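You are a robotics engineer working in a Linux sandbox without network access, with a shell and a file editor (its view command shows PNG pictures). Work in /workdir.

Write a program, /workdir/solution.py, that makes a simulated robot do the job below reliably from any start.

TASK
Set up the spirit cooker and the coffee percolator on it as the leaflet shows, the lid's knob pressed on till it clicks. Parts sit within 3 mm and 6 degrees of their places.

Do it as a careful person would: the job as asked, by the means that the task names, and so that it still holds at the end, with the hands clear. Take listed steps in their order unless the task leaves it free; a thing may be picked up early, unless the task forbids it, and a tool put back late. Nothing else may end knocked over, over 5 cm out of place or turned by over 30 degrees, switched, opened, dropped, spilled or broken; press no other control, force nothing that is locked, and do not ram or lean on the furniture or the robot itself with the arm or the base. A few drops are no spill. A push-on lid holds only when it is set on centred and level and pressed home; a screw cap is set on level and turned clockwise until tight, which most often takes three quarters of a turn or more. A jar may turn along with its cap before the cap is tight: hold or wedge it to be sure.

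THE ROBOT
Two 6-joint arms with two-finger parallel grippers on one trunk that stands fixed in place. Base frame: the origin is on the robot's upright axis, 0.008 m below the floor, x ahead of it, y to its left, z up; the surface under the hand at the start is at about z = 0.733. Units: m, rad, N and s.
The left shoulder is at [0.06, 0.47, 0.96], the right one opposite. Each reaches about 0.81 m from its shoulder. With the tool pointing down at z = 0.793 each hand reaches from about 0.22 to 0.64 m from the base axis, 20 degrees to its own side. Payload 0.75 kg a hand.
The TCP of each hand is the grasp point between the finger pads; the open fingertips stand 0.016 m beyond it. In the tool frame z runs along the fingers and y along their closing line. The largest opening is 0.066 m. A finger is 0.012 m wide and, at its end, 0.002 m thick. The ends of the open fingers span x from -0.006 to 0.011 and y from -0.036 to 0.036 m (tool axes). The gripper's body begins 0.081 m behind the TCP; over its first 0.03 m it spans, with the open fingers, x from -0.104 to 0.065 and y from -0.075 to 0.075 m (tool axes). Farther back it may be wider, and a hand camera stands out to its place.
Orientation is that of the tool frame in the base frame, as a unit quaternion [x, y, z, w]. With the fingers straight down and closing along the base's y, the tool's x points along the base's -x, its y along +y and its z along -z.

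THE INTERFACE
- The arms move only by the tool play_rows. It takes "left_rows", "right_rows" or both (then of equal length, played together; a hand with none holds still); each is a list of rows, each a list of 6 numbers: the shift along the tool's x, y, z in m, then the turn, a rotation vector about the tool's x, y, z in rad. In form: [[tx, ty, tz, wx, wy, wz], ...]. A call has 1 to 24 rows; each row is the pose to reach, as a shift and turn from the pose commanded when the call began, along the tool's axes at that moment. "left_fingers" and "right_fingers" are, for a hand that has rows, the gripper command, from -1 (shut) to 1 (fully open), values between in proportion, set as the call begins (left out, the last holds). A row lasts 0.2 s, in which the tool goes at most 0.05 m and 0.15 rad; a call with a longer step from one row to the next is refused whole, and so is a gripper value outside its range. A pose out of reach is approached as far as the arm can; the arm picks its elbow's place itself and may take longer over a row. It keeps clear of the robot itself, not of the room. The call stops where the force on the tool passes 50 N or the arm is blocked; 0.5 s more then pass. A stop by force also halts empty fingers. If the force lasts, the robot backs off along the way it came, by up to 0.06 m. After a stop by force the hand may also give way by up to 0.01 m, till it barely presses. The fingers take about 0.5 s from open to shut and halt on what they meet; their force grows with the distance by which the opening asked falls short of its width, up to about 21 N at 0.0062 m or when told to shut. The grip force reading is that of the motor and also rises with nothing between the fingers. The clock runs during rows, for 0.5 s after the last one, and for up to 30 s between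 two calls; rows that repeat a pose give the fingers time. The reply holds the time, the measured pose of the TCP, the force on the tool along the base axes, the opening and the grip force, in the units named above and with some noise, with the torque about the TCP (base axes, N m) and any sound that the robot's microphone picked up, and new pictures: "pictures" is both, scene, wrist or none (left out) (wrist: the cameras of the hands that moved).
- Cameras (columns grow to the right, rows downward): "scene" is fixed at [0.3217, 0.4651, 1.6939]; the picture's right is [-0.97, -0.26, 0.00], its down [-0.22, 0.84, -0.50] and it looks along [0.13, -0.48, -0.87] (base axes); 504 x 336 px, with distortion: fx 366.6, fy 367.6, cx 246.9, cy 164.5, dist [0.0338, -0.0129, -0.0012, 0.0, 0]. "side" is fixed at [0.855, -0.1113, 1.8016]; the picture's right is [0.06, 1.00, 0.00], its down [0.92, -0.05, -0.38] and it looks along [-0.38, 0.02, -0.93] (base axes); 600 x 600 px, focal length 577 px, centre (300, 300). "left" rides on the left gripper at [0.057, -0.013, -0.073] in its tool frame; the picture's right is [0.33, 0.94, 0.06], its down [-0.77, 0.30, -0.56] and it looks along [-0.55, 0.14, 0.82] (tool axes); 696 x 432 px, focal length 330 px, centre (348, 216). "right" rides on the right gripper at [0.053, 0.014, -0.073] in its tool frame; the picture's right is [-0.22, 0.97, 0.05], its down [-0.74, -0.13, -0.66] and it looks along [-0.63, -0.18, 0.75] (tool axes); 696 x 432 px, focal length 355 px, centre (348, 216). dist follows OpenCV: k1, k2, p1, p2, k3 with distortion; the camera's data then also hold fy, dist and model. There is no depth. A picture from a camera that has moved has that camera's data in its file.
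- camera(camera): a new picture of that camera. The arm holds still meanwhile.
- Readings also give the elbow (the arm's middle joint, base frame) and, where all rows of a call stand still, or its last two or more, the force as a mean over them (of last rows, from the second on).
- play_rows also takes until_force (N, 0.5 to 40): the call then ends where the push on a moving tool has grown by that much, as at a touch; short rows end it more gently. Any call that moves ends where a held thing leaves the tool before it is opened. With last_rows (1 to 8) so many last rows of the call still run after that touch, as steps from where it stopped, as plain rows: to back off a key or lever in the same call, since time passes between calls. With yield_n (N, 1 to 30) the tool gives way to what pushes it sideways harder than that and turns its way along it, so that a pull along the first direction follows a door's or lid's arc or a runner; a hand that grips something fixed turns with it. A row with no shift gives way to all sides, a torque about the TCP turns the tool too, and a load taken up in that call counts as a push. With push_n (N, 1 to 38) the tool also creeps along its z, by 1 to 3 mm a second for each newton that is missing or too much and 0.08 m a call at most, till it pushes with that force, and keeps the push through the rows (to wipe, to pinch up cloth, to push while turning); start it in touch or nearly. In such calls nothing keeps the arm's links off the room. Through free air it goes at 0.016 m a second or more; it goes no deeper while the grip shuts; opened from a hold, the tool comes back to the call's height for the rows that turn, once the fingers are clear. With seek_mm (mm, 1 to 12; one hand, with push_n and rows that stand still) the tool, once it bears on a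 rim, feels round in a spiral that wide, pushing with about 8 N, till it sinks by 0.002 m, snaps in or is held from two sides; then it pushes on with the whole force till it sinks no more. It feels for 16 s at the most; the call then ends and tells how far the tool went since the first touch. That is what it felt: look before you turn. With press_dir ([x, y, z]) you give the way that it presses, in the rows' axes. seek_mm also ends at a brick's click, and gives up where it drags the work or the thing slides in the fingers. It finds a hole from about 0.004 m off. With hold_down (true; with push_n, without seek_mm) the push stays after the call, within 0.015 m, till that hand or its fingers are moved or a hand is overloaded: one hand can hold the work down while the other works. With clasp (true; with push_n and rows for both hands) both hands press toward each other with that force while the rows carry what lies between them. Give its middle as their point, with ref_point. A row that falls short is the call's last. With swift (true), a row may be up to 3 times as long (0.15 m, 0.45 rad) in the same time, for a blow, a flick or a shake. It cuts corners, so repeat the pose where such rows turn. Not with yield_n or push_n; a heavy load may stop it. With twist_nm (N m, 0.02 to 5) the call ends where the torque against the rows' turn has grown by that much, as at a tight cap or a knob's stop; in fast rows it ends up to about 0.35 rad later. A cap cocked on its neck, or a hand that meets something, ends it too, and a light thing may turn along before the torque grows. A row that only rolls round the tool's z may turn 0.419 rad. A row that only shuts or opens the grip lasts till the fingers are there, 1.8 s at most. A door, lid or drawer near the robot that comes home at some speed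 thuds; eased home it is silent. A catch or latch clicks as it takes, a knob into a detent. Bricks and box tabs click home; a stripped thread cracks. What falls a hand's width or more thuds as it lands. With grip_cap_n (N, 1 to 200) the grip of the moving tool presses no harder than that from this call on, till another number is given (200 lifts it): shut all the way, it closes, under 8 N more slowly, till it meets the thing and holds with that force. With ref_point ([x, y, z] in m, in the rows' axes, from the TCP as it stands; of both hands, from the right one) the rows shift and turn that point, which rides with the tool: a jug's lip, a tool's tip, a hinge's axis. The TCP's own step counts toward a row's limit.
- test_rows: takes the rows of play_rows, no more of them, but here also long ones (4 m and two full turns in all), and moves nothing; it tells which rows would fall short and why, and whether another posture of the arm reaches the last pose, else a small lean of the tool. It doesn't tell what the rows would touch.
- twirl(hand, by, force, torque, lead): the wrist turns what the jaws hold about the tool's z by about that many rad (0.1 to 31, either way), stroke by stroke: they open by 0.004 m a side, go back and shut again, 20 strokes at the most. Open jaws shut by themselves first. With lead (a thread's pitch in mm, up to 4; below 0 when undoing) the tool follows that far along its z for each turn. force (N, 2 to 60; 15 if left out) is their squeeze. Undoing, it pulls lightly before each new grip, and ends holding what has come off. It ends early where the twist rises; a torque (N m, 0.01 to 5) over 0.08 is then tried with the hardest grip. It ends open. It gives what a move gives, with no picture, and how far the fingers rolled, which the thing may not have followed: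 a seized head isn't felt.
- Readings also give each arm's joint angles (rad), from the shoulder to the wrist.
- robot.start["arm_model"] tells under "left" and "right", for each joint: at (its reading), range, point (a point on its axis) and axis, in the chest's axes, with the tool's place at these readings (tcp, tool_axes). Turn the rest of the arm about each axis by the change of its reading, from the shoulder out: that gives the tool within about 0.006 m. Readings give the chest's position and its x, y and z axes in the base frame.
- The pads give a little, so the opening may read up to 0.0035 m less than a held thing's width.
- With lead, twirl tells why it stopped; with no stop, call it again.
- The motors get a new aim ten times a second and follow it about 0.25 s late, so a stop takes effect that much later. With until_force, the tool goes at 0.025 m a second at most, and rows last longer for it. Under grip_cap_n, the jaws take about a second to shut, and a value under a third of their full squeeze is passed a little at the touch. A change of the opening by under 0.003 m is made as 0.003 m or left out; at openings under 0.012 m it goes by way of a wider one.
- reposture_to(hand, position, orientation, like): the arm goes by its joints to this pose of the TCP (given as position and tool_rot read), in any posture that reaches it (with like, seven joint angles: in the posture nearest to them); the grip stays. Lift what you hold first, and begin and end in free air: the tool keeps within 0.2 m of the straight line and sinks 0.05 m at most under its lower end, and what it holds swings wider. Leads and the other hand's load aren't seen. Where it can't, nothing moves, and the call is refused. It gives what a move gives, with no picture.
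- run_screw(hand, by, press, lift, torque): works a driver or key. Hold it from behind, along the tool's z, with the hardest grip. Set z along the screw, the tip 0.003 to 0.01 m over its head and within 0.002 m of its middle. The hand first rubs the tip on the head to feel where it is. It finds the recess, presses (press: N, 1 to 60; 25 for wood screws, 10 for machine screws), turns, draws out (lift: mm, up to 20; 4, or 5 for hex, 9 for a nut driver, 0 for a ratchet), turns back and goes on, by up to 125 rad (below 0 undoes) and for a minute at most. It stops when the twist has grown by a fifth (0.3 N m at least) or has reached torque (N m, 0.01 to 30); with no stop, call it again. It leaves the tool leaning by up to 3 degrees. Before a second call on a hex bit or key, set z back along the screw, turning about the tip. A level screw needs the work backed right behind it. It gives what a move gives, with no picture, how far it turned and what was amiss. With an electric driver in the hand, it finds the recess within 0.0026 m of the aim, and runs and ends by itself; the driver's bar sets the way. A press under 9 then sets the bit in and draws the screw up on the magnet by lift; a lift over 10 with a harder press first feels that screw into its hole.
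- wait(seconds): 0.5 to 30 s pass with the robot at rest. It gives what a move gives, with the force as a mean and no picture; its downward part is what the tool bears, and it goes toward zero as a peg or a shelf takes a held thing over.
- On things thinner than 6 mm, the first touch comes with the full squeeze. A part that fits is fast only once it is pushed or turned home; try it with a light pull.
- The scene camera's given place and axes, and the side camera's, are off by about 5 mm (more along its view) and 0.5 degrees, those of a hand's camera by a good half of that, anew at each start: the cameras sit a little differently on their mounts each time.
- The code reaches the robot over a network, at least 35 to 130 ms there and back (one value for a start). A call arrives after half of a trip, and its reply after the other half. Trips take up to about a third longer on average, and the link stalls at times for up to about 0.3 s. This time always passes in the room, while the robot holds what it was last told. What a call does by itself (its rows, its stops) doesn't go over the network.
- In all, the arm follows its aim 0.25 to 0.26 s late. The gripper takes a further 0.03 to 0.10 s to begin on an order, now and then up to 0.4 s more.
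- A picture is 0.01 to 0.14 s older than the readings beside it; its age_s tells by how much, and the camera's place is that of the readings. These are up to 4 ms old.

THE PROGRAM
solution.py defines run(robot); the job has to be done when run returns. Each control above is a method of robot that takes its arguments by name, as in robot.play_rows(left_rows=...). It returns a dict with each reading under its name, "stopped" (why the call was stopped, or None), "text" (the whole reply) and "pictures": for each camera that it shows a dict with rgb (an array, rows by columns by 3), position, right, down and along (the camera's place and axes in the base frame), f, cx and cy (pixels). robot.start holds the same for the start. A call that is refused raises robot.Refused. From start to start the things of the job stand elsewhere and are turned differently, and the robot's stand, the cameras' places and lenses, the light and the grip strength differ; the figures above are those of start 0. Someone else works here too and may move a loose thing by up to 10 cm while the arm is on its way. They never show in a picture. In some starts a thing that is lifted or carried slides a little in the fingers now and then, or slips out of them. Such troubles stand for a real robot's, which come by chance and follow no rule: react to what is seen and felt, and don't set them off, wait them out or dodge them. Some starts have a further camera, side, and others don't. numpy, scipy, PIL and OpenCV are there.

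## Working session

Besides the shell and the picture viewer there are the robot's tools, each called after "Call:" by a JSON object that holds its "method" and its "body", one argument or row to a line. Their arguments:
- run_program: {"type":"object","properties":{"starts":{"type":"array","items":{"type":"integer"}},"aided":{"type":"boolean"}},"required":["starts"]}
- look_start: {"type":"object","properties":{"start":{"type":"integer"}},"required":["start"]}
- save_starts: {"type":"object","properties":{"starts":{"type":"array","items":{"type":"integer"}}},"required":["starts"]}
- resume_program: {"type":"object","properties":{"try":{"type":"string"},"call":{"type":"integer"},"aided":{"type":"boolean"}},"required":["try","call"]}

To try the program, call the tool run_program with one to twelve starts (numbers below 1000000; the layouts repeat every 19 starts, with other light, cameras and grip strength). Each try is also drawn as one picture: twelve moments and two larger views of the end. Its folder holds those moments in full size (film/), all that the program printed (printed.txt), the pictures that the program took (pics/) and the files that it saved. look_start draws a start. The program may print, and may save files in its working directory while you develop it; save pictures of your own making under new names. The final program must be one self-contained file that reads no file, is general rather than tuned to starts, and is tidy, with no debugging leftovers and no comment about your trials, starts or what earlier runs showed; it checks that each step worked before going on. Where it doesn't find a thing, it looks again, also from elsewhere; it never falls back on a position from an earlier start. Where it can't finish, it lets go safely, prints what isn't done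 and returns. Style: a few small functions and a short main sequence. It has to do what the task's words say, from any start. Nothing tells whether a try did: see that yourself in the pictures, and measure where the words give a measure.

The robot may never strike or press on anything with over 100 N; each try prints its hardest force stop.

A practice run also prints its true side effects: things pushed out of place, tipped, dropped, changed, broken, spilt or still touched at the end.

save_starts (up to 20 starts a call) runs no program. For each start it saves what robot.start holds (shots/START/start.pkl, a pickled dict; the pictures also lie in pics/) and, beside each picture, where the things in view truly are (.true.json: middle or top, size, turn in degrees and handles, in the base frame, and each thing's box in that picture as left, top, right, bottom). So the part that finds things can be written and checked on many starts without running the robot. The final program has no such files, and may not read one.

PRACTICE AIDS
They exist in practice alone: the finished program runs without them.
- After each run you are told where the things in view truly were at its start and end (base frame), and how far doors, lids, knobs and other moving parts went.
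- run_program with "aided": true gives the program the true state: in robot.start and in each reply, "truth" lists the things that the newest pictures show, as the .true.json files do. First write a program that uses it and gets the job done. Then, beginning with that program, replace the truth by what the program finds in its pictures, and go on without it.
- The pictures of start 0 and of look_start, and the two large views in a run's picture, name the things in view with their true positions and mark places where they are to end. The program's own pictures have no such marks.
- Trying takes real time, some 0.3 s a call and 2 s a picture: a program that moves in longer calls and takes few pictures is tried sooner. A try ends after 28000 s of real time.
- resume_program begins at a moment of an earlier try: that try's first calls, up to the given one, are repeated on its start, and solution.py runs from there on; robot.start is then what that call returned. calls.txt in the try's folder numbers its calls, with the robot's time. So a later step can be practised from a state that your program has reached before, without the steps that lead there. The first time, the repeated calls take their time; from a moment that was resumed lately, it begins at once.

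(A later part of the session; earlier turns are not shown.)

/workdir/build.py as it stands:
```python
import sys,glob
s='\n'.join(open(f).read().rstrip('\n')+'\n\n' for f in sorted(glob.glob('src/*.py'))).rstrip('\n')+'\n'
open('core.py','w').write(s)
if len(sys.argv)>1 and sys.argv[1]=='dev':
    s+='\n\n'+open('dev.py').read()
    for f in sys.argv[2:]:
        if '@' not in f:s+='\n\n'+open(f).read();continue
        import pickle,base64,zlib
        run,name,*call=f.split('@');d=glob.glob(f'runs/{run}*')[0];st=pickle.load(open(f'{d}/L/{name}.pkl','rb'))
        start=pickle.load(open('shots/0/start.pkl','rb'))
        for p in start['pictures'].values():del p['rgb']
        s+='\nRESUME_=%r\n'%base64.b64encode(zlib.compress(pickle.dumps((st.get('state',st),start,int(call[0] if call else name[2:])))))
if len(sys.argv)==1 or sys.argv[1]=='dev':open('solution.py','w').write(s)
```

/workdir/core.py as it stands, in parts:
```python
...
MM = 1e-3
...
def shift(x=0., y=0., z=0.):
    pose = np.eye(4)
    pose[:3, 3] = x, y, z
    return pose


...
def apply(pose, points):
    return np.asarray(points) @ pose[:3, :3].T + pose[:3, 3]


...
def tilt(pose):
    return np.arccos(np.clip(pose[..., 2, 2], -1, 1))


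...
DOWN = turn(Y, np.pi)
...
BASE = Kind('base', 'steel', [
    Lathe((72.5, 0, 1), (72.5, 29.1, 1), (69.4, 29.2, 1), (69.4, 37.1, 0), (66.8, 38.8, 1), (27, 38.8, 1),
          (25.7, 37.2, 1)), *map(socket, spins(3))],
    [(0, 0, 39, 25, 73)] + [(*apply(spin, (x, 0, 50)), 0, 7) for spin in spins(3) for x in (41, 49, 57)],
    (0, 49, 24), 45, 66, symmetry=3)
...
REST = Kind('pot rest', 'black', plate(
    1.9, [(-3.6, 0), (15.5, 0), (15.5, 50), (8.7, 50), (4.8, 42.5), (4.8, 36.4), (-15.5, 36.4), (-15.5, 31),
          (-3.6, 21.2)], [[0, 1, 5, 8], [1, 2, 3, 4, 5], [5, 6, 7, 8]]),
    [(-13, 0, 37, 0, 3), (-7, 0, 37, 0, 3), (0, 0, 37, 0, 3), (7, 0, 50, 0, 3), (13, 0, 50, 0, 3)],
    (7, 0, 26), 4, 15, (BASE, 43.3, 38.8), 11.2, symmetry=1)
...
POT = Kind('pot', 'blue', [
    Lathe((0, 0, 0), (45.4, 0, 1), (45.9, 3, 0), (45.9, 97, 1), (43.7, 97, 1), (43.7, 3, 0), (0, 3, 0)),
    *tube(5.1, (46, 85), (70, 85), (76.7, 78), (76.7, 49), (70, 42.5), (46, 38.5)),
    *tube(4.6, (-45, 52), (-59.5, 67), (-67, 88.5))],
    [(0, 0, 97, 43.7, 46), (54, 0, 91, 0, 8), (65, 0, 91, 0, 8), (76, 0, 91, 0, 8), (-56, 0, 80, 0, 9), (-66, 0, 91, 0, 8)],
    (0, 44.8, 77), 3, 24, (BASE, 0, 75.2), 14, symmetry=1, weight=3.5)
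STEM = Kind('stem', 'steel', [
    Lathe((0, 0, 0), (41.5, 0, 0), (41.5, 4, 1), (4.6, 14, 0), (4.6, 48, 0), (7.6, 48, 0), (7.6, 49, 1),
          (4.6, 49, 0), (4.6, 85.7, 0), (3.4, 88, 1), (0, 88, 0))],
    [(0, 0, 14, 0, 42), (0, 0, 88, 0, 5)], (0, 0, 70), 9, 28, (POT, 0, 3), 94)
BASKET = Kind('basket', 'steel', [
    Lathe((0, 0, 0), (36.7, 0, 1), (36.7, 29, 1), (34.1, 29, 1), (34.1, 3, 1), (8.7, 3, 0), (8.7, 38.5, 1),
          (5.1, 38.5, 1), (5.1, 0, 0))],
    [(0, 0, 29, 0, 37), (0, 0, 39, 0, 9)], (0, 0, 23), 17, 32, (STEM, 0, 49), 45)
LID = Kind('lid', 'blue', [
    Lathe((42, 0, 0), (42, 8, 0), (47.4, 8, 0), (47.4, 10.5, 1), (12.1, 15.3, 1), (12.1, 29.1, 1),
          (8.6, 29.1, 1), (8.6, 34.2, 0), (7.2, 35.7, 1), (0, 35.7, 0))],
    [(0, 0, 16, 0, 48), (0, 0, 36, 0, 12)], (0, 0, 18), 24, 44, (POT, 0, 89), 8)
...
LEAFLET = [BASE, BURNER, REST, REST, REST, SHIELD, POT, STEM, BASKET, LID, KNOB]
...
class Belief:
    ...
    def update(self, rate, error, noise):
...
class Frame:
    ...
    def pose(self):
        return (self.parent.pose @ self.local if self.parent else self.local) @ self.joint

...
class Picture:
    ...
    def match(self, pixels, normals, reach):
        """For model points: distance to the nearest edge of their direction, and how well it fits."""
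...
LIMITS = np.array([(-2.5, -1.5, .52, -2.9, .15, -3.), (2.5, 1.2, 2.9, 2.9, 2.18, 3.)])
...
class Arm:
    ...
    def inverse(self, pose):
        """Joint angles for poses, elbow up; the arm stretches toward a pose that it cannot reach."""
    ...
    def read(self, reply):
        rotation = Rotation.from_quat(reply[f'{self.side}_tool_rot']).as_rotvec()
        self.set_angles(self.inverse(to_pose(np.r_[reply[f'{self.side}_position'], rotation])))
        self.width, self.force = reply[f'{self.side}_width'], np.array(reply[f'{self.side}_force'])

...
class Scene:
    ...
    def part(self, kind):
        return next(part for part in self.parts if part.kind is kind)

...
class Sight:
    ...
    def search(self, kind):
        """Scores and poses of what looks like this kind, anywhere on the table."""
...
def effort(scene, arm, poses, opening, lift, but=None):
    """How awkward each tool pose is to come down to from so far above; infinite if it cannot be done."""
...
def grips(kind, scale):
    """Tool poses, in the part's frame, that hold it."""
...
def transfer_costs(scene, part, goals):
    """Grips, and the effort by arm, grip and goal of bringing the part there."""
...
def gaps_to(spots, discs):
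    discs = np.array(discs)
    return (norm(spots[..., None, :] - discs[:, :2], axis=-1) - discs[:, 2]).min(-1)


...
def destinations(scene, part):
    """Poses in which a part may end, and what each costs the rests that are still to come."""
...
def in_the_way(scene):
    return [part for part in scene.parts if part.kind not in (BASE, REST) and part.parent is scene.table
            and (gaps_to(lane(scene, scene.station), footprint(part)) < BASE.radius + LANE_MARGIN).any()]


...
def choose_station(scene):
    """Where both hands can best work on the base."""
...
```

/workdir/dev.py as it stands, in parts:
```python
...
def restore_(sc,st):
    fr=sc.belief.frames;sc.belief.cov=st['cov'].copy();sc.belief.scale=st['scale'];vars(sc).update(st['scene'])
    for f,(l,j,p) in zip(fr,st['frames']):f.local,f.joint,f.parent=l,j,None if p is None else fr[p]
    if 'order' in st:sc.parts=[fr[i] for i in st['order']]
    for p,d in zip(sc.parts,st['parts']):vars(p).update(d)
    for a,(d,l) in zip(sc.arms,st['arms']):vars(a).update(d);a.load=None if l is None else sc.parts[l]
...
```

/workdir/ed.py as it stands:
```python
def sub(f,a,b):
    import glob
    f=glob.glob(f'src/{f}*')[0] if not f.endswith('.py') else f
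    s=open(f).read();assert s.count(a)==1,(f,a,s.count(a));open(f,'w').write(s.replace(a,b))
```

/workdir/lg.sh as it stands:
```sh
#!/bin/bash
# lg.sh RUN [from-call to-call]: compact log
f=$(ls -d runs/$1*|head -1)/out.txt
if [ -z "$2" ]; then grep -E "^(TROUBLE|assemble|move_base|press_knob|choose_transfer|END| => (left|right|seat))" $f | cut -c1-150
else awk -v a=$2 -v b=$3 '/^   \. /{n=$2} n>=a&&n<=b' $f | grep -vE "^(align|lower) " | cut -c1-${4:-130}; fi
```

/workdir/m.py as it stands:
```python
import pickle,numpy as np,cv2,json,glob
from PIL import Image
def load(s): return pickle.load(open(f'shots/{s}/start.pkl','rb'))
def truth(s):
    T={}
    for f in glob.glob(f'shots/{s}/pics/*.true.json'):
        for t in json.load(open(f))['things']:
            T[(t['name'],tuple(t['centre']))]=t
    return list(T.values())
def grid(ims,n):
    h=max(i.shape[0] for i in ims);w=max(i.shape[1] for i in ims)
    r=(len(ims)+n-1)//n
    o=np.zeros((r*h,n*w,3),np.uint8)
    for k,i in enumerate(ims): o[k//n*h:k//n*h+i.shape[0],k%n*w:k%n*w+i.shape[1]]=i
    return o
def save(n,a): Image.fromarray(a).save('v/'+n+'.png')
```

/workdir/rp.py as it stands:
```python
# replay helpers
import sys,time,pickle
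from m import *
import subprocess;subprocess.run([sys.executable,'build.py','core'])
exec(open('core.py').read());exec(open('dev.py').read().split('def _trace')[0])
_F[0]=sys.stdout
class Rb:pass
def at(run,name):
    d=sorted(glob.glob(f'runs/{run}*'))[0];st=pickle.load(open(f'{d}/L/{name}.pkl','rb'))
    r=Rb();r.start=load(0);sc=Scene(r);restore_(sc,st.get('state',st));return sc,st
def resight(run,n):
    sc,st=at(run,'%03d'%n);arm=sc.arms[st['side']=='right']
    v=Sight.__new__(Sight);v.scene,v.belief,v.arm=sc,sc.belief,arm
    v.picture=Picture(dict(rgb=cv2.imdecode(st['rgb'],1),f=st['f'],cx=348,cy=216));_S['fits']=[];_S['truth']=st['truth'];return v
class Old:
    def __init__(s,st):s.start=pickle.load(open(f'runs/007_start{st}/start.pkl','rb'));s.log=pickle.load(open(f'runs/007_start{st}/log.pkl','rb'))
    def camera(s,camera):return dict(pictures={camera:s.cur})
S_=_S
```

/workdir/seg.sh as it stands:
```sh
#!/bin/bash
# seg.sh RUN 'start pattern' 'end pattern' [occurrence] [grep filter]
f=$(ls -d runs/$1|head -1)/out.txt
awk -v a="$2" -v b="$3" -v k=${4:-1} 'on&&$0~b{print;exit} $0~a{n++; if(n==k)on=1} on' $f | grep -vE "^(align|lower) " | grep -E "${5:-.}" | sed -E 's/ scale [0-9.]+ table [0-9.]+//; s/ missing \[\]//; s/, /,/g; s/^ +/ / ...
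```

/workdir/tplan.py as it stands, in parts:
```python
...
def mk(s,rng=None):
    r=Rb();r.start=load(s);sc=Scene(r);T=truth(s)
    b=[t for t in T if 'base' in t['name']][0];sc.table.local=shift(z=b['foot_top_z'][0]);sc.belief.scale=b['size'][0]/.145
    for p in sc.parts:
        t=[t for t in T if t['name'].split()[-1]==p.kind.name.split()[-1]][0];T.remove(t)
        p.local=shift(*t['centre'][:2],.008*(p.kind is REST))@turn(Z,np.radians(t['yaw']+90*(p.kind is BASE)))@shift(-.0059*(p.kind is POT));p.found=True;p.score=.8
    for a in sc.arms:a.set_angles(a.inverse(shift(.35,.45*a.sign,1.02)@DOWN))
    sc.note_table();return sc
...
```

```bash
cd /workdir && cat > an5.py <<'E'
# believed vs true offsets from the base axis at the start of the step after each part
from rp import *
import re
for d in sorted(sum((glob.glob(a) for a in sys.argv[1:]),[])):
    txt=open(d+'/out.txt').read();run=d[5:]+'/'
    looks={int(a):int(b) for a,b in re.findall(r'  look (\d+) \w+ call (\d+)',txt)};out=[]
    for kind,nxt in((POT,'assemble stem'),(STEM,'assemble basket'),(BASKET,'assemble lid'),(LID,'assemble knob')):
        m=re.search(nxt+r' call (\d+)',txt)
        if not m:continue
        c=int(m.group(1));st=pickle.load(open(f'{d}/L/at{c}.pkl','rb'));r=Rb();r.start=load(0);sc=Scene(r);restore_(sc,st)
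        last={}
        for n in [n for n in looks if looks[n]<=c][-12:]:
            for t in pickle.load(open(f'{d}/L/{n:03d}.pkl','rb'))['truth']:
                k=t['name'].split()[-1];p=np.array(t['centre'][:2]);a=np.radians(t['yaw'])
                last[k]=p-.0059*sc.belief.scale*np.array([np.cos(a),np.sin(a)])*(k=='pot')
        b=(apply(sc.part(kind).pose,[0,0,kind.height/2])-sc.part(BASE).pose[:3,3])[:2]*1e3
        out.append('%s b(%.1f,%.1f) t(%.1f,%.1f)'%(kind.name[:4],*b,*((last[kind.name]-last['base'])*1e3)))
    print(d[5:],' | '.join(out))
E
python an5.py 'runs/018*' 'runs/015_start[79]' 'runs/015_start1[2368]'
```

```text
015_start12 pot b(0.7,1.5) t(0.9,2.0) | stem b(-0.1,0.7) t(0.0,1.0) | bask b(-0.5,-0.4) t(-1.0,0.0) | lid b(0.4,1.7) t(0.0,2.0)
015_start13 pot b(-0.5,-2.3) t(-1.0,-0.0) | stem b(-1.1,-0.9) t(0.0,0.0) | bask b(-1.1,-0.9) t(-1.0,0.0) | lid b(-1.3,-0.4) t(-1.0,0.0)
015_start16 pot b(1.5,-1.9) t(1.9,-2.0) | stem b(3.3,-1.3) t(4.0,-2.0) | bask b(4.2,-1.7) t(5.0,-2.0) | lid b(2.4,-0.3) t(3.0,-1.0)
015_start18 pot b(0.7,0.4) t(1.1,0.8) | stem b(0.6,1.2) t(1.0,1.0) | bask b(0.4,1.3) t(1.0,1.0) | lid b(1.6,1.5) t(2.0,2.0)
015_start7 pot b(-0.1,0.7) t(0.9,-0.5) | stem b(0.7,1.0) t(1.0,0.0) | bask b(0.3,0.8) t(1.0,0.0) | lid b(1.4,-0.9) t(2.0,-2.0)
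015_start9 pot b(0.4,-0.8) t(0.3,0.1) | stem b(0.7,-1.4) t(1.0,-1.0) | bask b(0.0,-1.3) t(0.0,-1.0) | lid b(1.1,-0.2) t(1.0,-1.0)
018_start0 
018_start10 pot b(-0.3,-0.6) t(-0.9,-0.1)
018_start11 pot b(-0.4,-1.2) t(0.0,-1.0) | stem b(-0.5,-1.8) t(0.0,-1.0) | bask b(-0.3,-1.7) t(0.0,-2.0) | lid b(-0.2,-0.9) t(0.0,0.0)
018_start14 pot b(-2.1,-1.8) t(-2.7,-1.2) | stem b(0.1,-1.6) t(-1.0,-2.0) | bask b(-1.1,-2.5) t(-2.0,-3.0) | lid b(-0.6,-1.9) t(-1.0,-2.0)
018_start17 pot b(-0.0,-1.5) t(-0.1,-0.7) | stem b(-0.0,-1.1) t(0.0,0.0) | bask b(0.3,-2.2) t(1.0,-2.0) | lid b(-0.9,-1.7) t(-1.0,-1.0)
018_start2 pot b(0.0,-1.8) t(0.6,-1.3) | stem b(-0.4,-2.2) t(0.0,-1.0) | bask b(0.7,-2.6) t(1.0,-2.0) | lid b(2.2,1.5) t(1.0,1.0)
018_start3 pot b(1.1,-0.7) t(1.4,0.5) | stem b(3.5,0.8) t(3.0,0.0) | bask b(3.6,1.1) t(4.0,1.0) | lid b(1.8,0.2) t(2.0,0.0)
018_start5 pot b(0.2,0.3) t(0.2,0.9) | stem b(2.8,2.2) t(1.0,0.0) | bask b(0.2,0.3) t(0.0,0.0) | lid b(0.3,1.7) t(-1.0,0.0)
018_start8 pot b(1.6,0.1) t(2.0,-0.1) | stem b(3.1,-2.6) t(3.0,-3.0) | bask b(2.8,-2.7) t(3.0,-3.0) | lid b(2.1,-1.6) t(3.0,-2.0)
```

```bash
cd /workdir
./lg.sh 018_start3 | tail -12 | head -9; ./seg.sh 018_start3 'assemble knob' 'TROUBLE in pick' 1 'TROUBLE|knob10|stopped|=> lower|let_go|place|look' | tail -24; ./seg.sh 018_start17 'inspect' 'TROUBLE' 1 'look|rest|TROU' | tail -12
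```

```text
 => seat error [0.1, -0.3, 0.0, -0.2, 0.4, -2.6]
assemble knob call 470
choose_transfer knob call 470
 => left lean 0.20 0.1s
TROUBLE in pick the fingers do not get down to the knob
TROUBLE in assemble the fingers do not get down to the knob
assemble knob call 486
choose_transfer knob call 486
 => left lean 0.20 0.0s
 look 79 left call 475 0.2s
 knob10 ok 0.75/244 MOVED step[-2.4,1.7,-0.0] 0.1deg d[-4.0,-1.0,-2.0] tilt 0/0
 look 80 left call 478 0.1s
 knob10 ok 0.77/314 step[0.1,-0.3,-0.2] 0.2deg d[-4.0,-2.0,-2.0] tilt 0/0
 => lower [0.9,0.5,4.2] rot [-1.0,4.0,-8.0]
TROUBLE in pick the fingers do not get down to the knob
inspect pot rest call 145
 look 29 left call 150 0.2s
 rest2 ok 0.72/292 step[0.2,-0.1,-0.2] 0.2deg d[-3.0,-5.0,0.0] tilt 4/5
 look 30 right call 154 0.2s
 rest2 ok 0.66/262 step[0.1,0.1,-0.1] 0.1deg d[-3.0,-5.0,0.0] tilt 4/5
TROUBLE in assemble the pot rest does not sit right
```

```bash
cd /workdir && ./lg.sh 018_start3 479 486 | grep -E "^   \. |=>"; grep -n -B14 -A22 "held thing" runs/018_start3/out.txt | grep -vE "^[0-9]+-(align|lower) " | cut -d- -f2- | cut -c1-140 | head -44; ./lg.sh 018_start17 134 145 | grep -E "^   \. |=>|rest2"
```

```text
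   . 479 628.5 l 1 [274.9, 30.0, 773.7] [-1.7, 3.9, 1.6] w 48.0 S0.2
 => align [0.2, -0.2, -1.6] rot [1.0, 4.0, 1.0]
   . 480 629.3 l 1 [275.6, 28.9, 766.6] [0.2, -0.2, 1.6] w 48.0 S-0.6
   . 481 630.0 l 1 [274.8, 30.7, 759.2] [-0.8, 2.1, 1.6] w 48.0 S-0.3
   . 482 630.8 l 1 [275.1, 31.3, 753.1] [0.8, 0.6, 2.3] w 48.0 S-0.9
   . 483 631.6 l 1 [275.2, 30.4, 752.2] [-3.7, 6.2, 16.5] w 48.3 S-6.0
   . 484 632.4 l 1 [275.3, 30.5, 752.1] [-3.6, 5.5, 14.3] w 48.0 S-5.6
 => lower [0.9, 0.5, 4.2] rot [-1.0, 4.0, -8.0]
   . 485 634.0 l 4 [272.8, 28.6, 752.5] [-3.2, 2.3, 11.6] w 59.8 S-4.6
   . 486 635.6 l 5 [273.3, 33.5, 781.5] [1.6, -4.2, -3.4] w 60.0 S0.7
 => left lean 0.20 0.0s
   . 26 84.7 r 1 [361.9, -71.9, 784.1] [0.7, 0.7, 2.2] w 32.0 S-1.1
   . 27 85.5 r 1 [362.1, -71.4, 779.0] [2.0, 1.6, 3.5] w 32.0 S-2.0
   . 28 86.3 r 1 [361.8, -71.7, 775.4] [-0.7, -1.4, 1.9] w 32.0 S-0.5
   . 29 87.1 r 1 [362.0, -71.7, 771.0] [-0.9, 0.6, 2.2] w 32.0 S-0.9
   . 30 87.9 r 1 [362.6, -71.9, 767.2] [-1.4, -0.6, 1.8] w 32.0 S-0.5
 => lower [-0.5, -0.3, 0.4] rot [2.0, -1.0, 5.0]
 => align [-0.5, -0.3, 0.4] rot [2.0, -1.0, 5.0]
   . 31 89.5 r 4 [362.3, -71.6, 766.7] [-3.4, -3.4, 1.7] w 15.7 S-0.1
lift right call 31
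   . 32 90.9 r 4 [359.4, -75.9, 783.8] [-0.2, -0.7, -3.9] w 15.5 S1.9
place right basket call 32
   . 33 92.1 r 3 [358.9, -76.3, 804.2] [-0.2, -1.4, -3.6] w 15.5 S1.8
130.6, 811.3] [0.1, -1.4, 0.2] w 0.0 S-0.1 stopped in row 3 (right hand): the held thing left the tool; the commanded pose is now the measur
98:TROUBLE in place the right arm was stopped: stopped in row 3 (right hand): the held thing left the tool; the commanded pose is now the me
99:TROUBLE in set_aside the right arm was stopped: stopped in row 3 (right hand): the held thing left the tool; the commanded pose is now th
100:TROUBLE in move_base the right arm was stopped: stopped in row 3 (right hand): the held thing left the tool; the commanded pose is now t
   . 35 95.4 r 4 [309.1, -130.6, 811.3] [-1.0, -2.1, -0.2] w 12.0 S0.3
   . 36 97.2 r 6 [306.9, -133.1, 843.8] [-0.7, -1.4, -3.3] w 12.0 S1.4
survey  call 36
view right call 36
   . 37 101.3 r 17 [333.3, -172.4, 1032.0] [1.0, 0.0, -3.0] w 65.9 S1.1
  look 8 right call 38 2.0s scale 0.9758 table 0.7271 missing []
      stem7 ok 0.87/287 step[1.1, -0.8, 0.5] 0.2deg d[-3.0, -5.0, -1.0] tilt 0/0
      rest2 ok 0.76/141 step[1.0, 0.4, 0.3] 0.5deg d[-3.0, -4.0, -1.0] tilt 0/0
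      rest3 ok 0.76/118 step[-0.1, 0.0, 0.0] 0.0deg d[-3.0, -4.0, -1.0] tilt 0/0
      rest4 ok 0.77/70 step[0.0, -0.1, -0.1] 0.0deg d[-2.0, -5.0, -1.0] tilt 0/0
      basket8 ok 0.77/671 step[-0.0, 0.1, 0.1] 0.0deg d[-2.0, -5.0, -1.0] tilt 0/0
view right call 38
   . 39 108.0 r 24 [298.6, -27.5, 953.3] [-2.3, -7.1, -1.4] w 65.9 S0.8
   . 40 109.6 r 5 [283.2, -3.0, 925.8] [-4.1, -11.3, -2.4] w 65.9 S1.5
  look 9 right call 41 0.1s scale 0.9760 table 0.7269 missing []
      base0 ok 0.76/731 step[-0.4, 0.6, -0.3] 0.1deg d[-2.0, -5.0, -2.0] tilt 0/0
      shield5 ok 0.79/495 step[-1.1, -0.8, 0.5] 0.2deg d[-1.0, -6.0, -1.0] tilt 0/0
      lid9 ok 0.82/251 step[-0.1, 0.1, -0.1] 0.0deg d[-2.0, -5.0, -2.0] tilt 0/0
      pot6 ok 0.90/121 step[-0.3, 0.4, -0.5] 0.1deg d[-1.0, -4.0, -1.0] tilt 0/0
      stem7 ok 0.79/226 step[0.0, 0.2, -0.4] 0.1deg d[-3.0, -5.0, -1.0] tilt 0/0
      basket8 ok 0.78/811 step[0.0, 0.4, -0.0] 0.0deg d[-2.0, -5.0, -1.0] tilt 0/0
      burner1 ok 0.75/282 step[-0.0, -0.0, -0.0] 0.0deg d[-3.0, -6.0, -1.0] tilt 0/0
   . 136 229.9 l 1 [365.1, -11.1, 824.2] [1.1, -0.6, 0.7] w 2.7 S-0.4
   . 137 230.7 l 1 [364.7, -10.2, 819.8] [-6.3, 9.2, -0.4] w 2.7 S1.7
   . 138 231.7 l 1 [366.0, -11.7, 821.4] [-2.1, 4.0, 1.3] w 2.7 S0.0
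 => align [-0.4, 0.3, -0.2] rot [-4.0, -5.0, 4.0]
   . 139 232.5 l 1 [366.6, -12.3, 814.0] [-0.7, 0.8, 0.5] w 2.7 S-0.0
   . 140 233.4 l 1 [367.0, -11.7, 808.4] [2.0, -2.5, 1.4] w 2.7 S-1.1
   . 141 234.4 l 1 [367.0, -11.6, 805.6] [0.2, -0.5, 4.8] w 2.7 S-2.6
 => lower [0.3, 0.3, -0.3] rot [-9.0, -0.0, 1.0]
   . 142 236.0 l 4 [367.4, -11.5, 803.1] [1.2, -3.1, 1.9] w 14.7 S-1.5
   . 143 237.8 l 6 [362.7, -6.3, 827.3] [0.6, -1.5, -3.5] w 14.7 S1.6
      rest2 ok 0.83/420 step[-0.1, 0.4, -0.5] 4.7deg d[-3.0, -5.0, -1.0] tilt 4/5
      rest2 ok 0.76/154 step[-0.3, -0.1, 1.3] 0.1deg d[-3.0, -6.0, 1.0] tilt 4/5
```

```bash
cd /workdir && for d in runs/018_start{2,3,5,8,11,14,17} runs/015_start{7,9,12,13,15,16,18}; do echo -n "${d:5} "; awk '/^assemble|^press_knob/{s=$2; if($3=="rest")s="rest"; if($1=="press_knob")s="press"; if(s!=p&&p!="")printf "%s:%s,%s,%s ",p,t[2],t[3],t[4]; p=s} /^      rest[234] .*tilt/{split($NF,a,"/"); t[substr($1,5,1)]=a[2]} END{print p":"t[2]","t[3]","t[4]}' $d/out.txt; done; ./seg.sh 018_start14 'place left pot call|place right pot call' 'seat error' 1 '^   \. |=>|pot6|look' | tail -32
```

```text
018_start2 burner:0,0,0 rest:0,0,0 wind:0,0,0 pot:0,0,0 stem:0,0,0 basket:0,0,0 lid:0,0,0 knob:0,1,1 press:0,0,0
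018_start3 burner:0,0,0 rest:0,0,0 wind:0,0,0 pot:0,0,0 stem:0,0,0 basket:0,0,1 lid:0,0,1 knob:0,0,0 press:1,0,0
018_start5 burner:0,0,0 rest:0,0,0 wind:0,0,0 pot:0,0,1 stem:1,0,1 basket:0,0,1 lid:0,0,1 knob:0,0,1 press:0,0,0
018_start8 burner:0,0,0 rest:0,0,0 wind:0,0,0 pot:1,0,2 stem:1,3,1 basket:0,3,1 lid:0,1,1 knob:0,1,1 press:0,0,0
018_start11 burner:0,0,0 rest:0,0,0 wind:0,0,0 pot:0,0,0 stem:0,0,1 basket:0,0,1 lid:0,0,1 knob:0,0,1 press:1,1,0
018_start14 burner:0,0,0 rest:0,0,0 wind:0,0,0 pot:0,4,0 stem:0,0,0 basket:0,0,0 lid:0,0,0 knob:0,0,0 press:1,0,0
018_start17 burner:0,0,0 rest:0,0,0 wind:0,0,0 pot:0,0,0 stem:0,0,0 basket:0,0,0 lid:0,0,0 knob:0,0,0 press:1,1,0
015_start7 burner:0,0,0 rest:0,0,0 wind:0,0,0 pot:0,0,0 stem:1,0,0 basket:0,0,0 lid:0,1,0 knob:0,1,0 press:0,1,0
015_start9 burner:0,0,0 rest:0,0,0 wind:0,0,0 pot:0,0,0 stem:0,1,0 basket:0,1,0 lid:0,1,0 knob:0,1,0 press:0,1,0
015_start12 burner:0,0,0 rest:0,0,0 wind:0,0,0 pot:0,1,0 stem:0,0,0 basket:0,0,0 lid:0,0,0 knob:0,0,0 press:0,0,0
015_start13 burner:0,0,0 rest:0,0,0 wind:0,0,0 pot:0,0,0 stem:0,0,0 basket:0,0,1 lid:0,0,1 knob:0,0,1 press:0,0,1
015_start15 burner:0,0,0 rest:0,0,0 wind:0,0,0 pot:0,0,0 stem:0,0,0 basket:0,0,0 lid:0,0,0 knob:0,0,0 press:0,0,0
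015_start16 burner:0,0,0 rest:0,0,0 wind:0,0,0 pot:0,0,0 stem:1,1,0 basket:0,1,1 lid:0,1,1 knob:0,1,1 press:0,1,1
015_start18 burner:0,0,0 rest:0,0,0 wind:0,0,0 pot:0,0,0 stem:0,0,0 basket:0,0,0 lid:0,0,0 knob:0,0,0 press:0,0,0
 . 85 l 3 [386.5,-35.6,849.0] [1.5,-2.5,1.2] w 48.8 S-0.9
 look 17 left call 86 0.1s
 . 87 l 1 [384.7,-33.0,821.1] [-1.7,3.4,0.5] w 48.8 S0.3
 . 88 l 1 [384.3,-31.0,815.1] [-6.5,12.0,-0.8] w 48.8 S2.3
 . 89 l 1 [383.9,-31.1,817.4] [-4.1,5.9,-2.8] w 48.8 S2.6
 . 90 l 1 [384.6,-32.2,822.2] [-4.1,6.3,-2.3] w 48.8 S2.3
 . 91 l 1 [384.7,-32.4,823.0] [-1.3,2.9,-1.4] w 48.8 S1.4
 . 92 l 1 [385.6,-33.9,823.6] [-6.6,9.3,-1.8] w 48.8 S2.5
 => align [-0.5,-0.4,-1.8] rot [-3.0,-5.0,2.0]
 . 93 r 12 [293.2,-203.0,949.9] [2.1,0.4,2.1] w 65.9 S-0.6
 look 18 right call 94 0.1s
 pot6 ok 0.85/105 step[0.6,-0.6,0.4] 0.1deg d[9.0,-3.0,2.0] tilt 0/0
 look 19 left call 95 0.1s
 . 96 l 1 [385.6,-34.3,823.9] [-5.7,8.8,-0.1] w 48.8 S1.4
 . 97 l 1 [385.7,-34.4,824.2] [-5.3,7.0,-0.2] w 48.8 S1.3
 . 98 l 1 [386.0,-33.5,822.2] [-3.9,6.0,1.2] w 48.8 S0.4
 => align [0.2,0.0,2.2] rot [-2.0,-1.0,-3.0]
 . 99 l 1 [385.9,-34.2,816.2] [-3.7,4.9,-0.3] w 48.8 S1.0
 . 100 l 1 [386.4,-34.4,811.6] [-4.6,7.2,0.4] w 48.8 S0.9
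 . 101 l 1 [386.3,-33.3,803.7] [-1.4,3.4,1.6] w 48.8 S-0.2
 . 102 l 1 [386.6,-32.4,797.0] [0.8,-1.1,1.0] w 48.8 S-0.7
 . 103 l 1 [385.3,-31.6,790.8] [-6.6,11.4,0.9] w 48.8 S1.6
 . 104 l 1 [385.9,-32.6,790.5] [-7.0,11.6,6.4] w 48.8 S-1.4
 . 105 l 1 [387.4,-35.1,790.2] [0.9,-1.4,8.0] w 48.8 S-4.8
 . 106 l 1 [387.5,-35.8,790.2] [-7.1,12.5,4.7] w 48.8 S-0.6
 => lower [1.9,-2.4,1.8] rot [-1.0,-5.0,-1.0]
 . 107 l 4 [386.6,-36.4,788.2] [0.4,-1.8,2.3] w 65.7 S-1.6
 . 108 l 6 [384.1,-31.2,814.1] [0.5,0.6,-3.7] w 65.7 S2.1
 look 20 left call 109 0.2s
 look 21 right call 110 0.1s
 pot6 ok 0.85/137 step[0.4,-0.4,0.3] 0.1deg d[8.0,-3.0,2.0] tilt 0/0
 => seat error [0.7,-0.4,0.8,-3.1,-1.6,2.0]
```

```bash
cd /workdir && python - <<'E'
from ed import sub
sub('60','''    def inverse(self, pose):
        """Joint angles for poses, elbow up; the arm stretches toward a pose that it cannot reach."""''','''    def inverse(self, pose, least_elbow=LIMITS[0, 2]):
        """Joint angles for poses, elbow up; the arm stretches toward a pose that it cannot reach."""''')
sub('60','''        x, y, z = np.moveaxis(wrist, -1, 0)
''','''        (x, y, z), bend = np.moveaxis(wrist, -1, 0), np.maximum(bend, least_elbow - crank)
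''')
sub('60',"rotation])))\n","rotation]), 0))\n")
sub('60',"@ inv(self.mount)))\n","@ inv(self.mount), 0))\n")
E
cat > tfar.py <<'E'
from rp import *
sc,st=at('018_start0/','at104');arm=sc.arms[1]
for p in sc.parts:p.score=0
for k in dict.fromkeys(LEAFLET):
    p=sc.part(k);o=[]
    for r in np.arange(.62,.81,.02):
        pose=sc.table.pose@shift(.06+r*np.cos(.4),-.47+r*np.sin(.4));h=grips(k,1.)
        c=effort(sc,arm,pose@h,k.opening*MM,.05,p);o.append('%5.1f/%.1f'%(c.min(),tilt(h[c.argmin()]@DOWN)) if np.isfinite(c.min()) else '    -    ')
    print('%-11s'%k.name,*o)
E
python tfar.py; grep -h "out of reach" runs/01*/out.txt | head -3 | cut -c1-260; python - <<'E'
import pickle
s=pickle.load(open('/workdir/shots/0/start.pkl','rb'))
print([j['range'] for j in s['arm_model']['right']['joints']] if 'joints' in s['arm_model']['right'] else s['arm_model']['right'])
E
```

```text
   . 57 85.2 l 1 [187.8, -10.7, 863.5] [32.7, -19.0, -5.2] w 4.3 left hand out of reach, approached as far as the arm can: row 1 (row 1: joint 5 at its end (1 is at the shoulder); short by 0.007 m and 0.017 rad)
   . 373 481.1 r 19 [447.2, -117.3, 1050.5] [-3.9, -3.2, 0.1] w 65.6 right hand out of reach, approached as far as the arm can: row 18 (row 18: the arm is stretched; short by 0.007 m and 0.052 rad)
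TROUBLE in view the right arm was stopped: out of reach
{'at': [0.71175, 0.14678, 0.0, 1.45508, 0.00209, 1.55526, 0.71], 'range': [[-3.05433, 3.05433], [-1.81514, 1.22173], [0.0, 0.0], [0.03491, 3.10669], [-3.05433, 3.05433], [-1.8326, 2.19911], [-3.05433, 3.05433]], 'point': [[0.06, -0.47, -0.0481], [0.06, -0.47, 0.0], [0.06, -0.47, 0.0], [0.1378, -0.4028, 0.2881], [0.2892, -0.2723, 0.2818], [0.3649, -0.207, 0.2787], [0.3635, -0.2079, 0.174]], 'axis': [[0.0, 0.0, 1.0], [-0.6532, 0.7572, 0.0], [0.0, 0.0, 0.0], [-0.6532, 0.7572, 0.0], [0.7568, 0.6529, -0.0311], [-0.6532, 0.7572, 0.0021], [-0.0132, -0.0086, -0.9999]], 'slides': [False, False, False, False, False, False, False], 'tcp': [0.3623, -0.2087, 0.079], 'tool_axes': [[-0.9999, -0.001, 0.0124], [-0.0011, 1.0, -0.0086], [-0.0124, -0.0086, -0.9999]]}Traceback (most recent call last):
  File "/workdir/tfar.py", line 2, in <module>
    sc,st=at('018_start0/','at104');arm=sc.arms[1]
          ~~^^^^^^^^^^^^^^^^^^^^^^^
  File "/workdir/rp.py", line 9, in at
    d=sorted(glob.glob(f'runs/{run}*'))[0];st=pickle.load(open(f'{d}/L/{name}.pkl','rb'))
                                                          ~~~~^^^^^^^^^^^^^^^^^^^^^^^^^^
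FileNotFoundError: [Errno 2] No such file or directory: 'runs/018_start0/L/L/at104.pkl'
```

```bash
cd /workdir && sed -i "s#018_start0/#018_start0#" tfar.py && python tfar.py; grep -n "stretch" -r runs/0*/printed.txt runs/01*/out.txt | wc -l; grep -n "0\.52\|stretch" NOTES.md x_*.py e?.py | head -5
```

```text
base          0.2/0.2   0.3/0.3   0.4/0.4   0.7/0.5   1.1/0.7   1.7/0.8     -         -         -         -    
burner        0.3/0.4   0.5/0.5   0.8/0.6   1.4/0.7   2.2/0.7   3.7/0.8     -         -         -         -    
pot rest      0.4/0.3   0.6/0.5   0.8/0.6   1.2/0.7   2.2/0.8     -         -         -         -         -    
wind shield   0.1/0.2   0.4/0.4   0.7/0.5   1.2/0.6   2.0/0.8   3.0/0.9   4.5/0.9     -         -         -    
pot           0.8/0.6   1.4/0.7   2.4/0.7   3.7/0.8   5.4/0.9   7.5/1.0  10.3/1.0  15.0/1.0     -         -    
stem          0.2/0.3   0.3/0.4   0.5/0.5   0.8/0.6   1.1/0.7   1.5/0.8   2.7/0.9     -         -         -    
basket        0.2/0.3   0.4/0.4   0.6/0.5   0.8/0.6   1.3/0.7   2.6/0.8     -         -         -         -    
lid           0.3/0.3   0.5/0.4   0.6/0.5   0.9/0.6   1.5/0.7     -         -         -         -         -    
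knob          0.8/0.3   1.0/0.4   1.2/0.5   1.5/0.6   2.4/0.7     -         -         -         -         -    
6
```

```bash
cd /workdir && cat > an6.py <<'E'
from m import *
import pickle,re
lim=dict(base=.73,burner=.725,rest=.71,shield=.745,pot=.76,stem=.745,basket=.725,lid=.715,knob=.715)
R={};rng=np.random.default_rng(0)
for s in range(38):
    T={}
    for f in glob.glob(f'shots/{s}/pics/*.true.json'):
        j=json.load(open(f));j=j if isinstance(j,list) else j.get('things',j)
        for t in j:T[t['name'],tuple(t['centre'])]=t
    for t in T.values():
        k=t['name'].split()[-1]
        if k in lim:
            a=rng.uniform(0,7,500);p=np.array(t['centre'][:2])+rng.uniform(.04,.1,500)[:,None]*np.c_[np.cos(a),np.sin(a)]
            d=lambda p:np.minimum(np.linalg.norm(p-[.06,.47],axis=-1),np.linalg.norm(p-[.06,-.47],axis=-1))
            R.setdefault(k,[]).append((d(np.array(t['centre'][:2])),(d(p)>lim[k]).mean()))
for k,v in R.items():v=np.array(v);print(k,len(v),'max %.3f'%v[:,0].max(),'P(out) %.3f'%v[:,1].mean())
E
python an6.py; cat > an7.py <<'E'
# pushes by someone: table parts whose true place changed while not held
import sys,glob,pickle,re,numpy as np
for d in sorted(sum((glob.glob(a) for a in sys.argv[1:]),[])):
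    stage='';st={};cur=''
    for l in open(d+'/out.txt'):
        m=re.match(r'(pick|place|let_go|survey|press_knob) (.*)call',l)
        if m:stage=m.group(1)+' '+m.group(2)
        m=re.match(r'  look (\d+)',l)
        if m:st[int(m.group(1))]=stage
    last={}
    for n in sorted(st):
        for t in pickle.load(open(f'{d}/L/{n:03d}.pkl','rb'))['truth']:
            k=t['name'].split()[-1];c=np.array(t['centre'])
            if k!='rest':
                if k in last and np.linalg.norm(c-last[k][0])>.012 and abs(c[2]-last[k][0][2])<.002 and abs(t['yaw']-last[k][1])<4 and t['foot_top_z'][0]<.74 and not st[n].startswith('let_go'):print(d[5:],n,st[n],k,last[k][0][:2],c[:2])
                last[k]=c,t['yaw']
E
python an7.py 'runs/01[4578]*'
```

```text
base 38 max 0.682 P(out) 0.041
burner 38 max 0.568 P(out) 0.000
rest 114 max 0.542 P(out) 0.000
shield 38 max 0.647 P(out) 0.000
pot 38 max 0.651 P(out) 0.000
stem 38 max 0.670 P(out) 0.005
basket 38 max 0.541 P(out) 0.000
lid 38 max 0.630 P(out) 0.002
knob 38 max 0.622 P(out) 0.001
014_start0 8 pick right burner  pot [ 0.458 -0.283] [ 0.533 -0.304]
014_start2 18 survey   basket [ 0.391 -0.092] [ 0.41  -0.118]
015_start11 47 pick left wind shield  base [ 0.374 -0.046] [ 0.363 -0.028]
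015_start12 93 pick right knob  knob [ 0.3   -0.244] [ 0.305 -0.325]
015_start7 7 survey   pot [ 0.566 -0.225] [ 0.641 -0.207]
015_start8 91 pick right knob  knob [ 0.387 -0.164] [ 0.396 -0.24 ]
015_start9 15 pick right burner  burner [ 0.388 -0.05 ] [ 0.405 -0.084]
015_start9 16 survey   burner [ 0.405 -0.084] [ 0.417 -0.107]Traceback (most recent call last):
  File "/workdir/an7.py", line 12, in <module>
    for t in pickle.load(open(f'{d}/L/{n:03d}.pkl','rb'))['truth']:
                         ~~~~^^^^^^^^^^^^^^^^^^^^^^^^^^^
FileNotFoundError: [Errno 2] No such file or directory: 'runs/017_start0/L/043.pkl'
```

```bash
cd /workdir && cat tplan.py; cat par.sh
```

```text
from rp import *
def mk(s,rng=None):
    r=Rb();r.start=load(s);sc=Scene(r);T=truth(s)
    b=[t for t in T if 'base' in t['name']][0];sc.table.local=shift(z=b['foot_top_z'][0]);sc.belief.scale=b['size'][0]/.145
    for p in sc.parts:
        t=[t for t in T if t['name'].split()[-1]==p.kind.name.split()[-1]][0];T.remove(t)
        p.local=shift(*t['centre'][:2],.008*(p.kind is REST))@turn(Z,np.radians(t['yaw']+90*(p.kind is BASE)))@shift(-.0059*(p.kind is POT));p.found=True;p.score=.8
    for a in sc.arms:a.set_angles(a.inverse(shift(.35,.45*a.sign,1.02)@DOWN))
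    sc.note_table();return sc
if __name__=='__main__':
  for s in eval(sys.argv[1]):
    sc=mk(s);t0=time.time();out=[];sc.station=choose_station(sc)
    for p,pl in [(p,side_spots) for p in in_the_way(sc)]+[(p,destinations) for p in sc.parts]:
        g,e=pl(sc,p);H,c=transfer_costs(sc,p,g);a,h,k=np.unravel_index((c+e).argmin(),c.shape)
        out.append(('[%s %s%.1f/%.1f]' if pl is side_spots else '%s %s%.1f/%.1f')%(p.kind.name.split()[-1][:3],'lr'[a],tilt(H[h]@DOWN),c[a,h,k]))
        p.local=inv(sc.table.pose)@g[k];p.seated=True
    print(s,sc.station.round(2),*out,'%.0fs'%(time.time()-t0),flush=True)
#!/bin/bash
OMP_NUM_THREADS=1 OPENBLAS_NUM_THREADS=1 python $1 "$2" > /tmp/a 2>&1 & sleep 1; OMP_NUM_THREADS=1 OPENBLAS_NUM_THREADS=1 python $1 "$3" > /tmp/b 2>&1; wait; cat /tmp/a /tmp/b
```

```bash
cd /workdir && cat > tpush.py <<'E'
from tplan import *
from collections import Counter
rng=np.random.default_rng(1);C=Counter();N=0
for s in eval(sys.argv[1]):
    sc=mk(s);sc.station=choose_station(sc);base=sc.parts[0]
    for p,pl in [(p,side_spots) for p in in_the_way(sc)]+[(base,destinations)]:
        g,e=pl(sc,p);H,c=transfer_costs(sc,p,g);k=(c+e).min((0,1)).argmin();p.local=inv(sc.table.pose)@g[k]
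    saved=[(p,p.local) for p in sc.parts]
    for a in np.arange(8)*np.pi/4+rng.uniform(0,1):
        for p,l in saved:p.local,p.seated=l,False
        base.local=shift(.08*np.cos(a),.08*np.sin(a))@base.local
        if gaps_to(base.pose[:2,3],sc.rack)<.07 or base.pose[0,3]<.28:continue
        N+=1;bad=[]
        for p in sc.parts[1:]:
            g,e=destinations(sc,p);H,c=transfer_costs(sc,p,g);k=(c+e).min((0,1)).argmin()
            if c.min()>12:
                p.local=inv(sc.table.pose)@g[k];c2=transfer_costs(sc,p,g[k:k+1] if p.kind is REST else g)[1].min()
                bad.append(p.kind.name+(' inf' if np.isinf(c.min()) else ' hard')+(' relay' if c2<12 else ' NO'))
            p.local=inv(sc.table.pose)@g[k];p.seated=True
        C.update(set(bad));C['any']+=bool(bad)
        if any('NO' in b for b in bad):print(s,base.pose[:2,3].round(2),bad)
print(N,dict(C))
E
./par.sh tpush.py "range(10)" "range(10,19)" | cut -c1-330
```

```text
57 {'any': 29, 'pot rest inf relay': 26, 'knob inf relay': 2, 'burner hard relay': 1}
14 [0.41 0.03] ['pot rest inf NO']
16 [ 0.39 -0.07] ['pot rest inf NO']
62 {'any': 30, 'knob inf relay': 4, 'pot rest inf relay': 25, 'stem hard relay': 1, 'pot rest inf NO': 2, 'lid inf relay': 1}
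```

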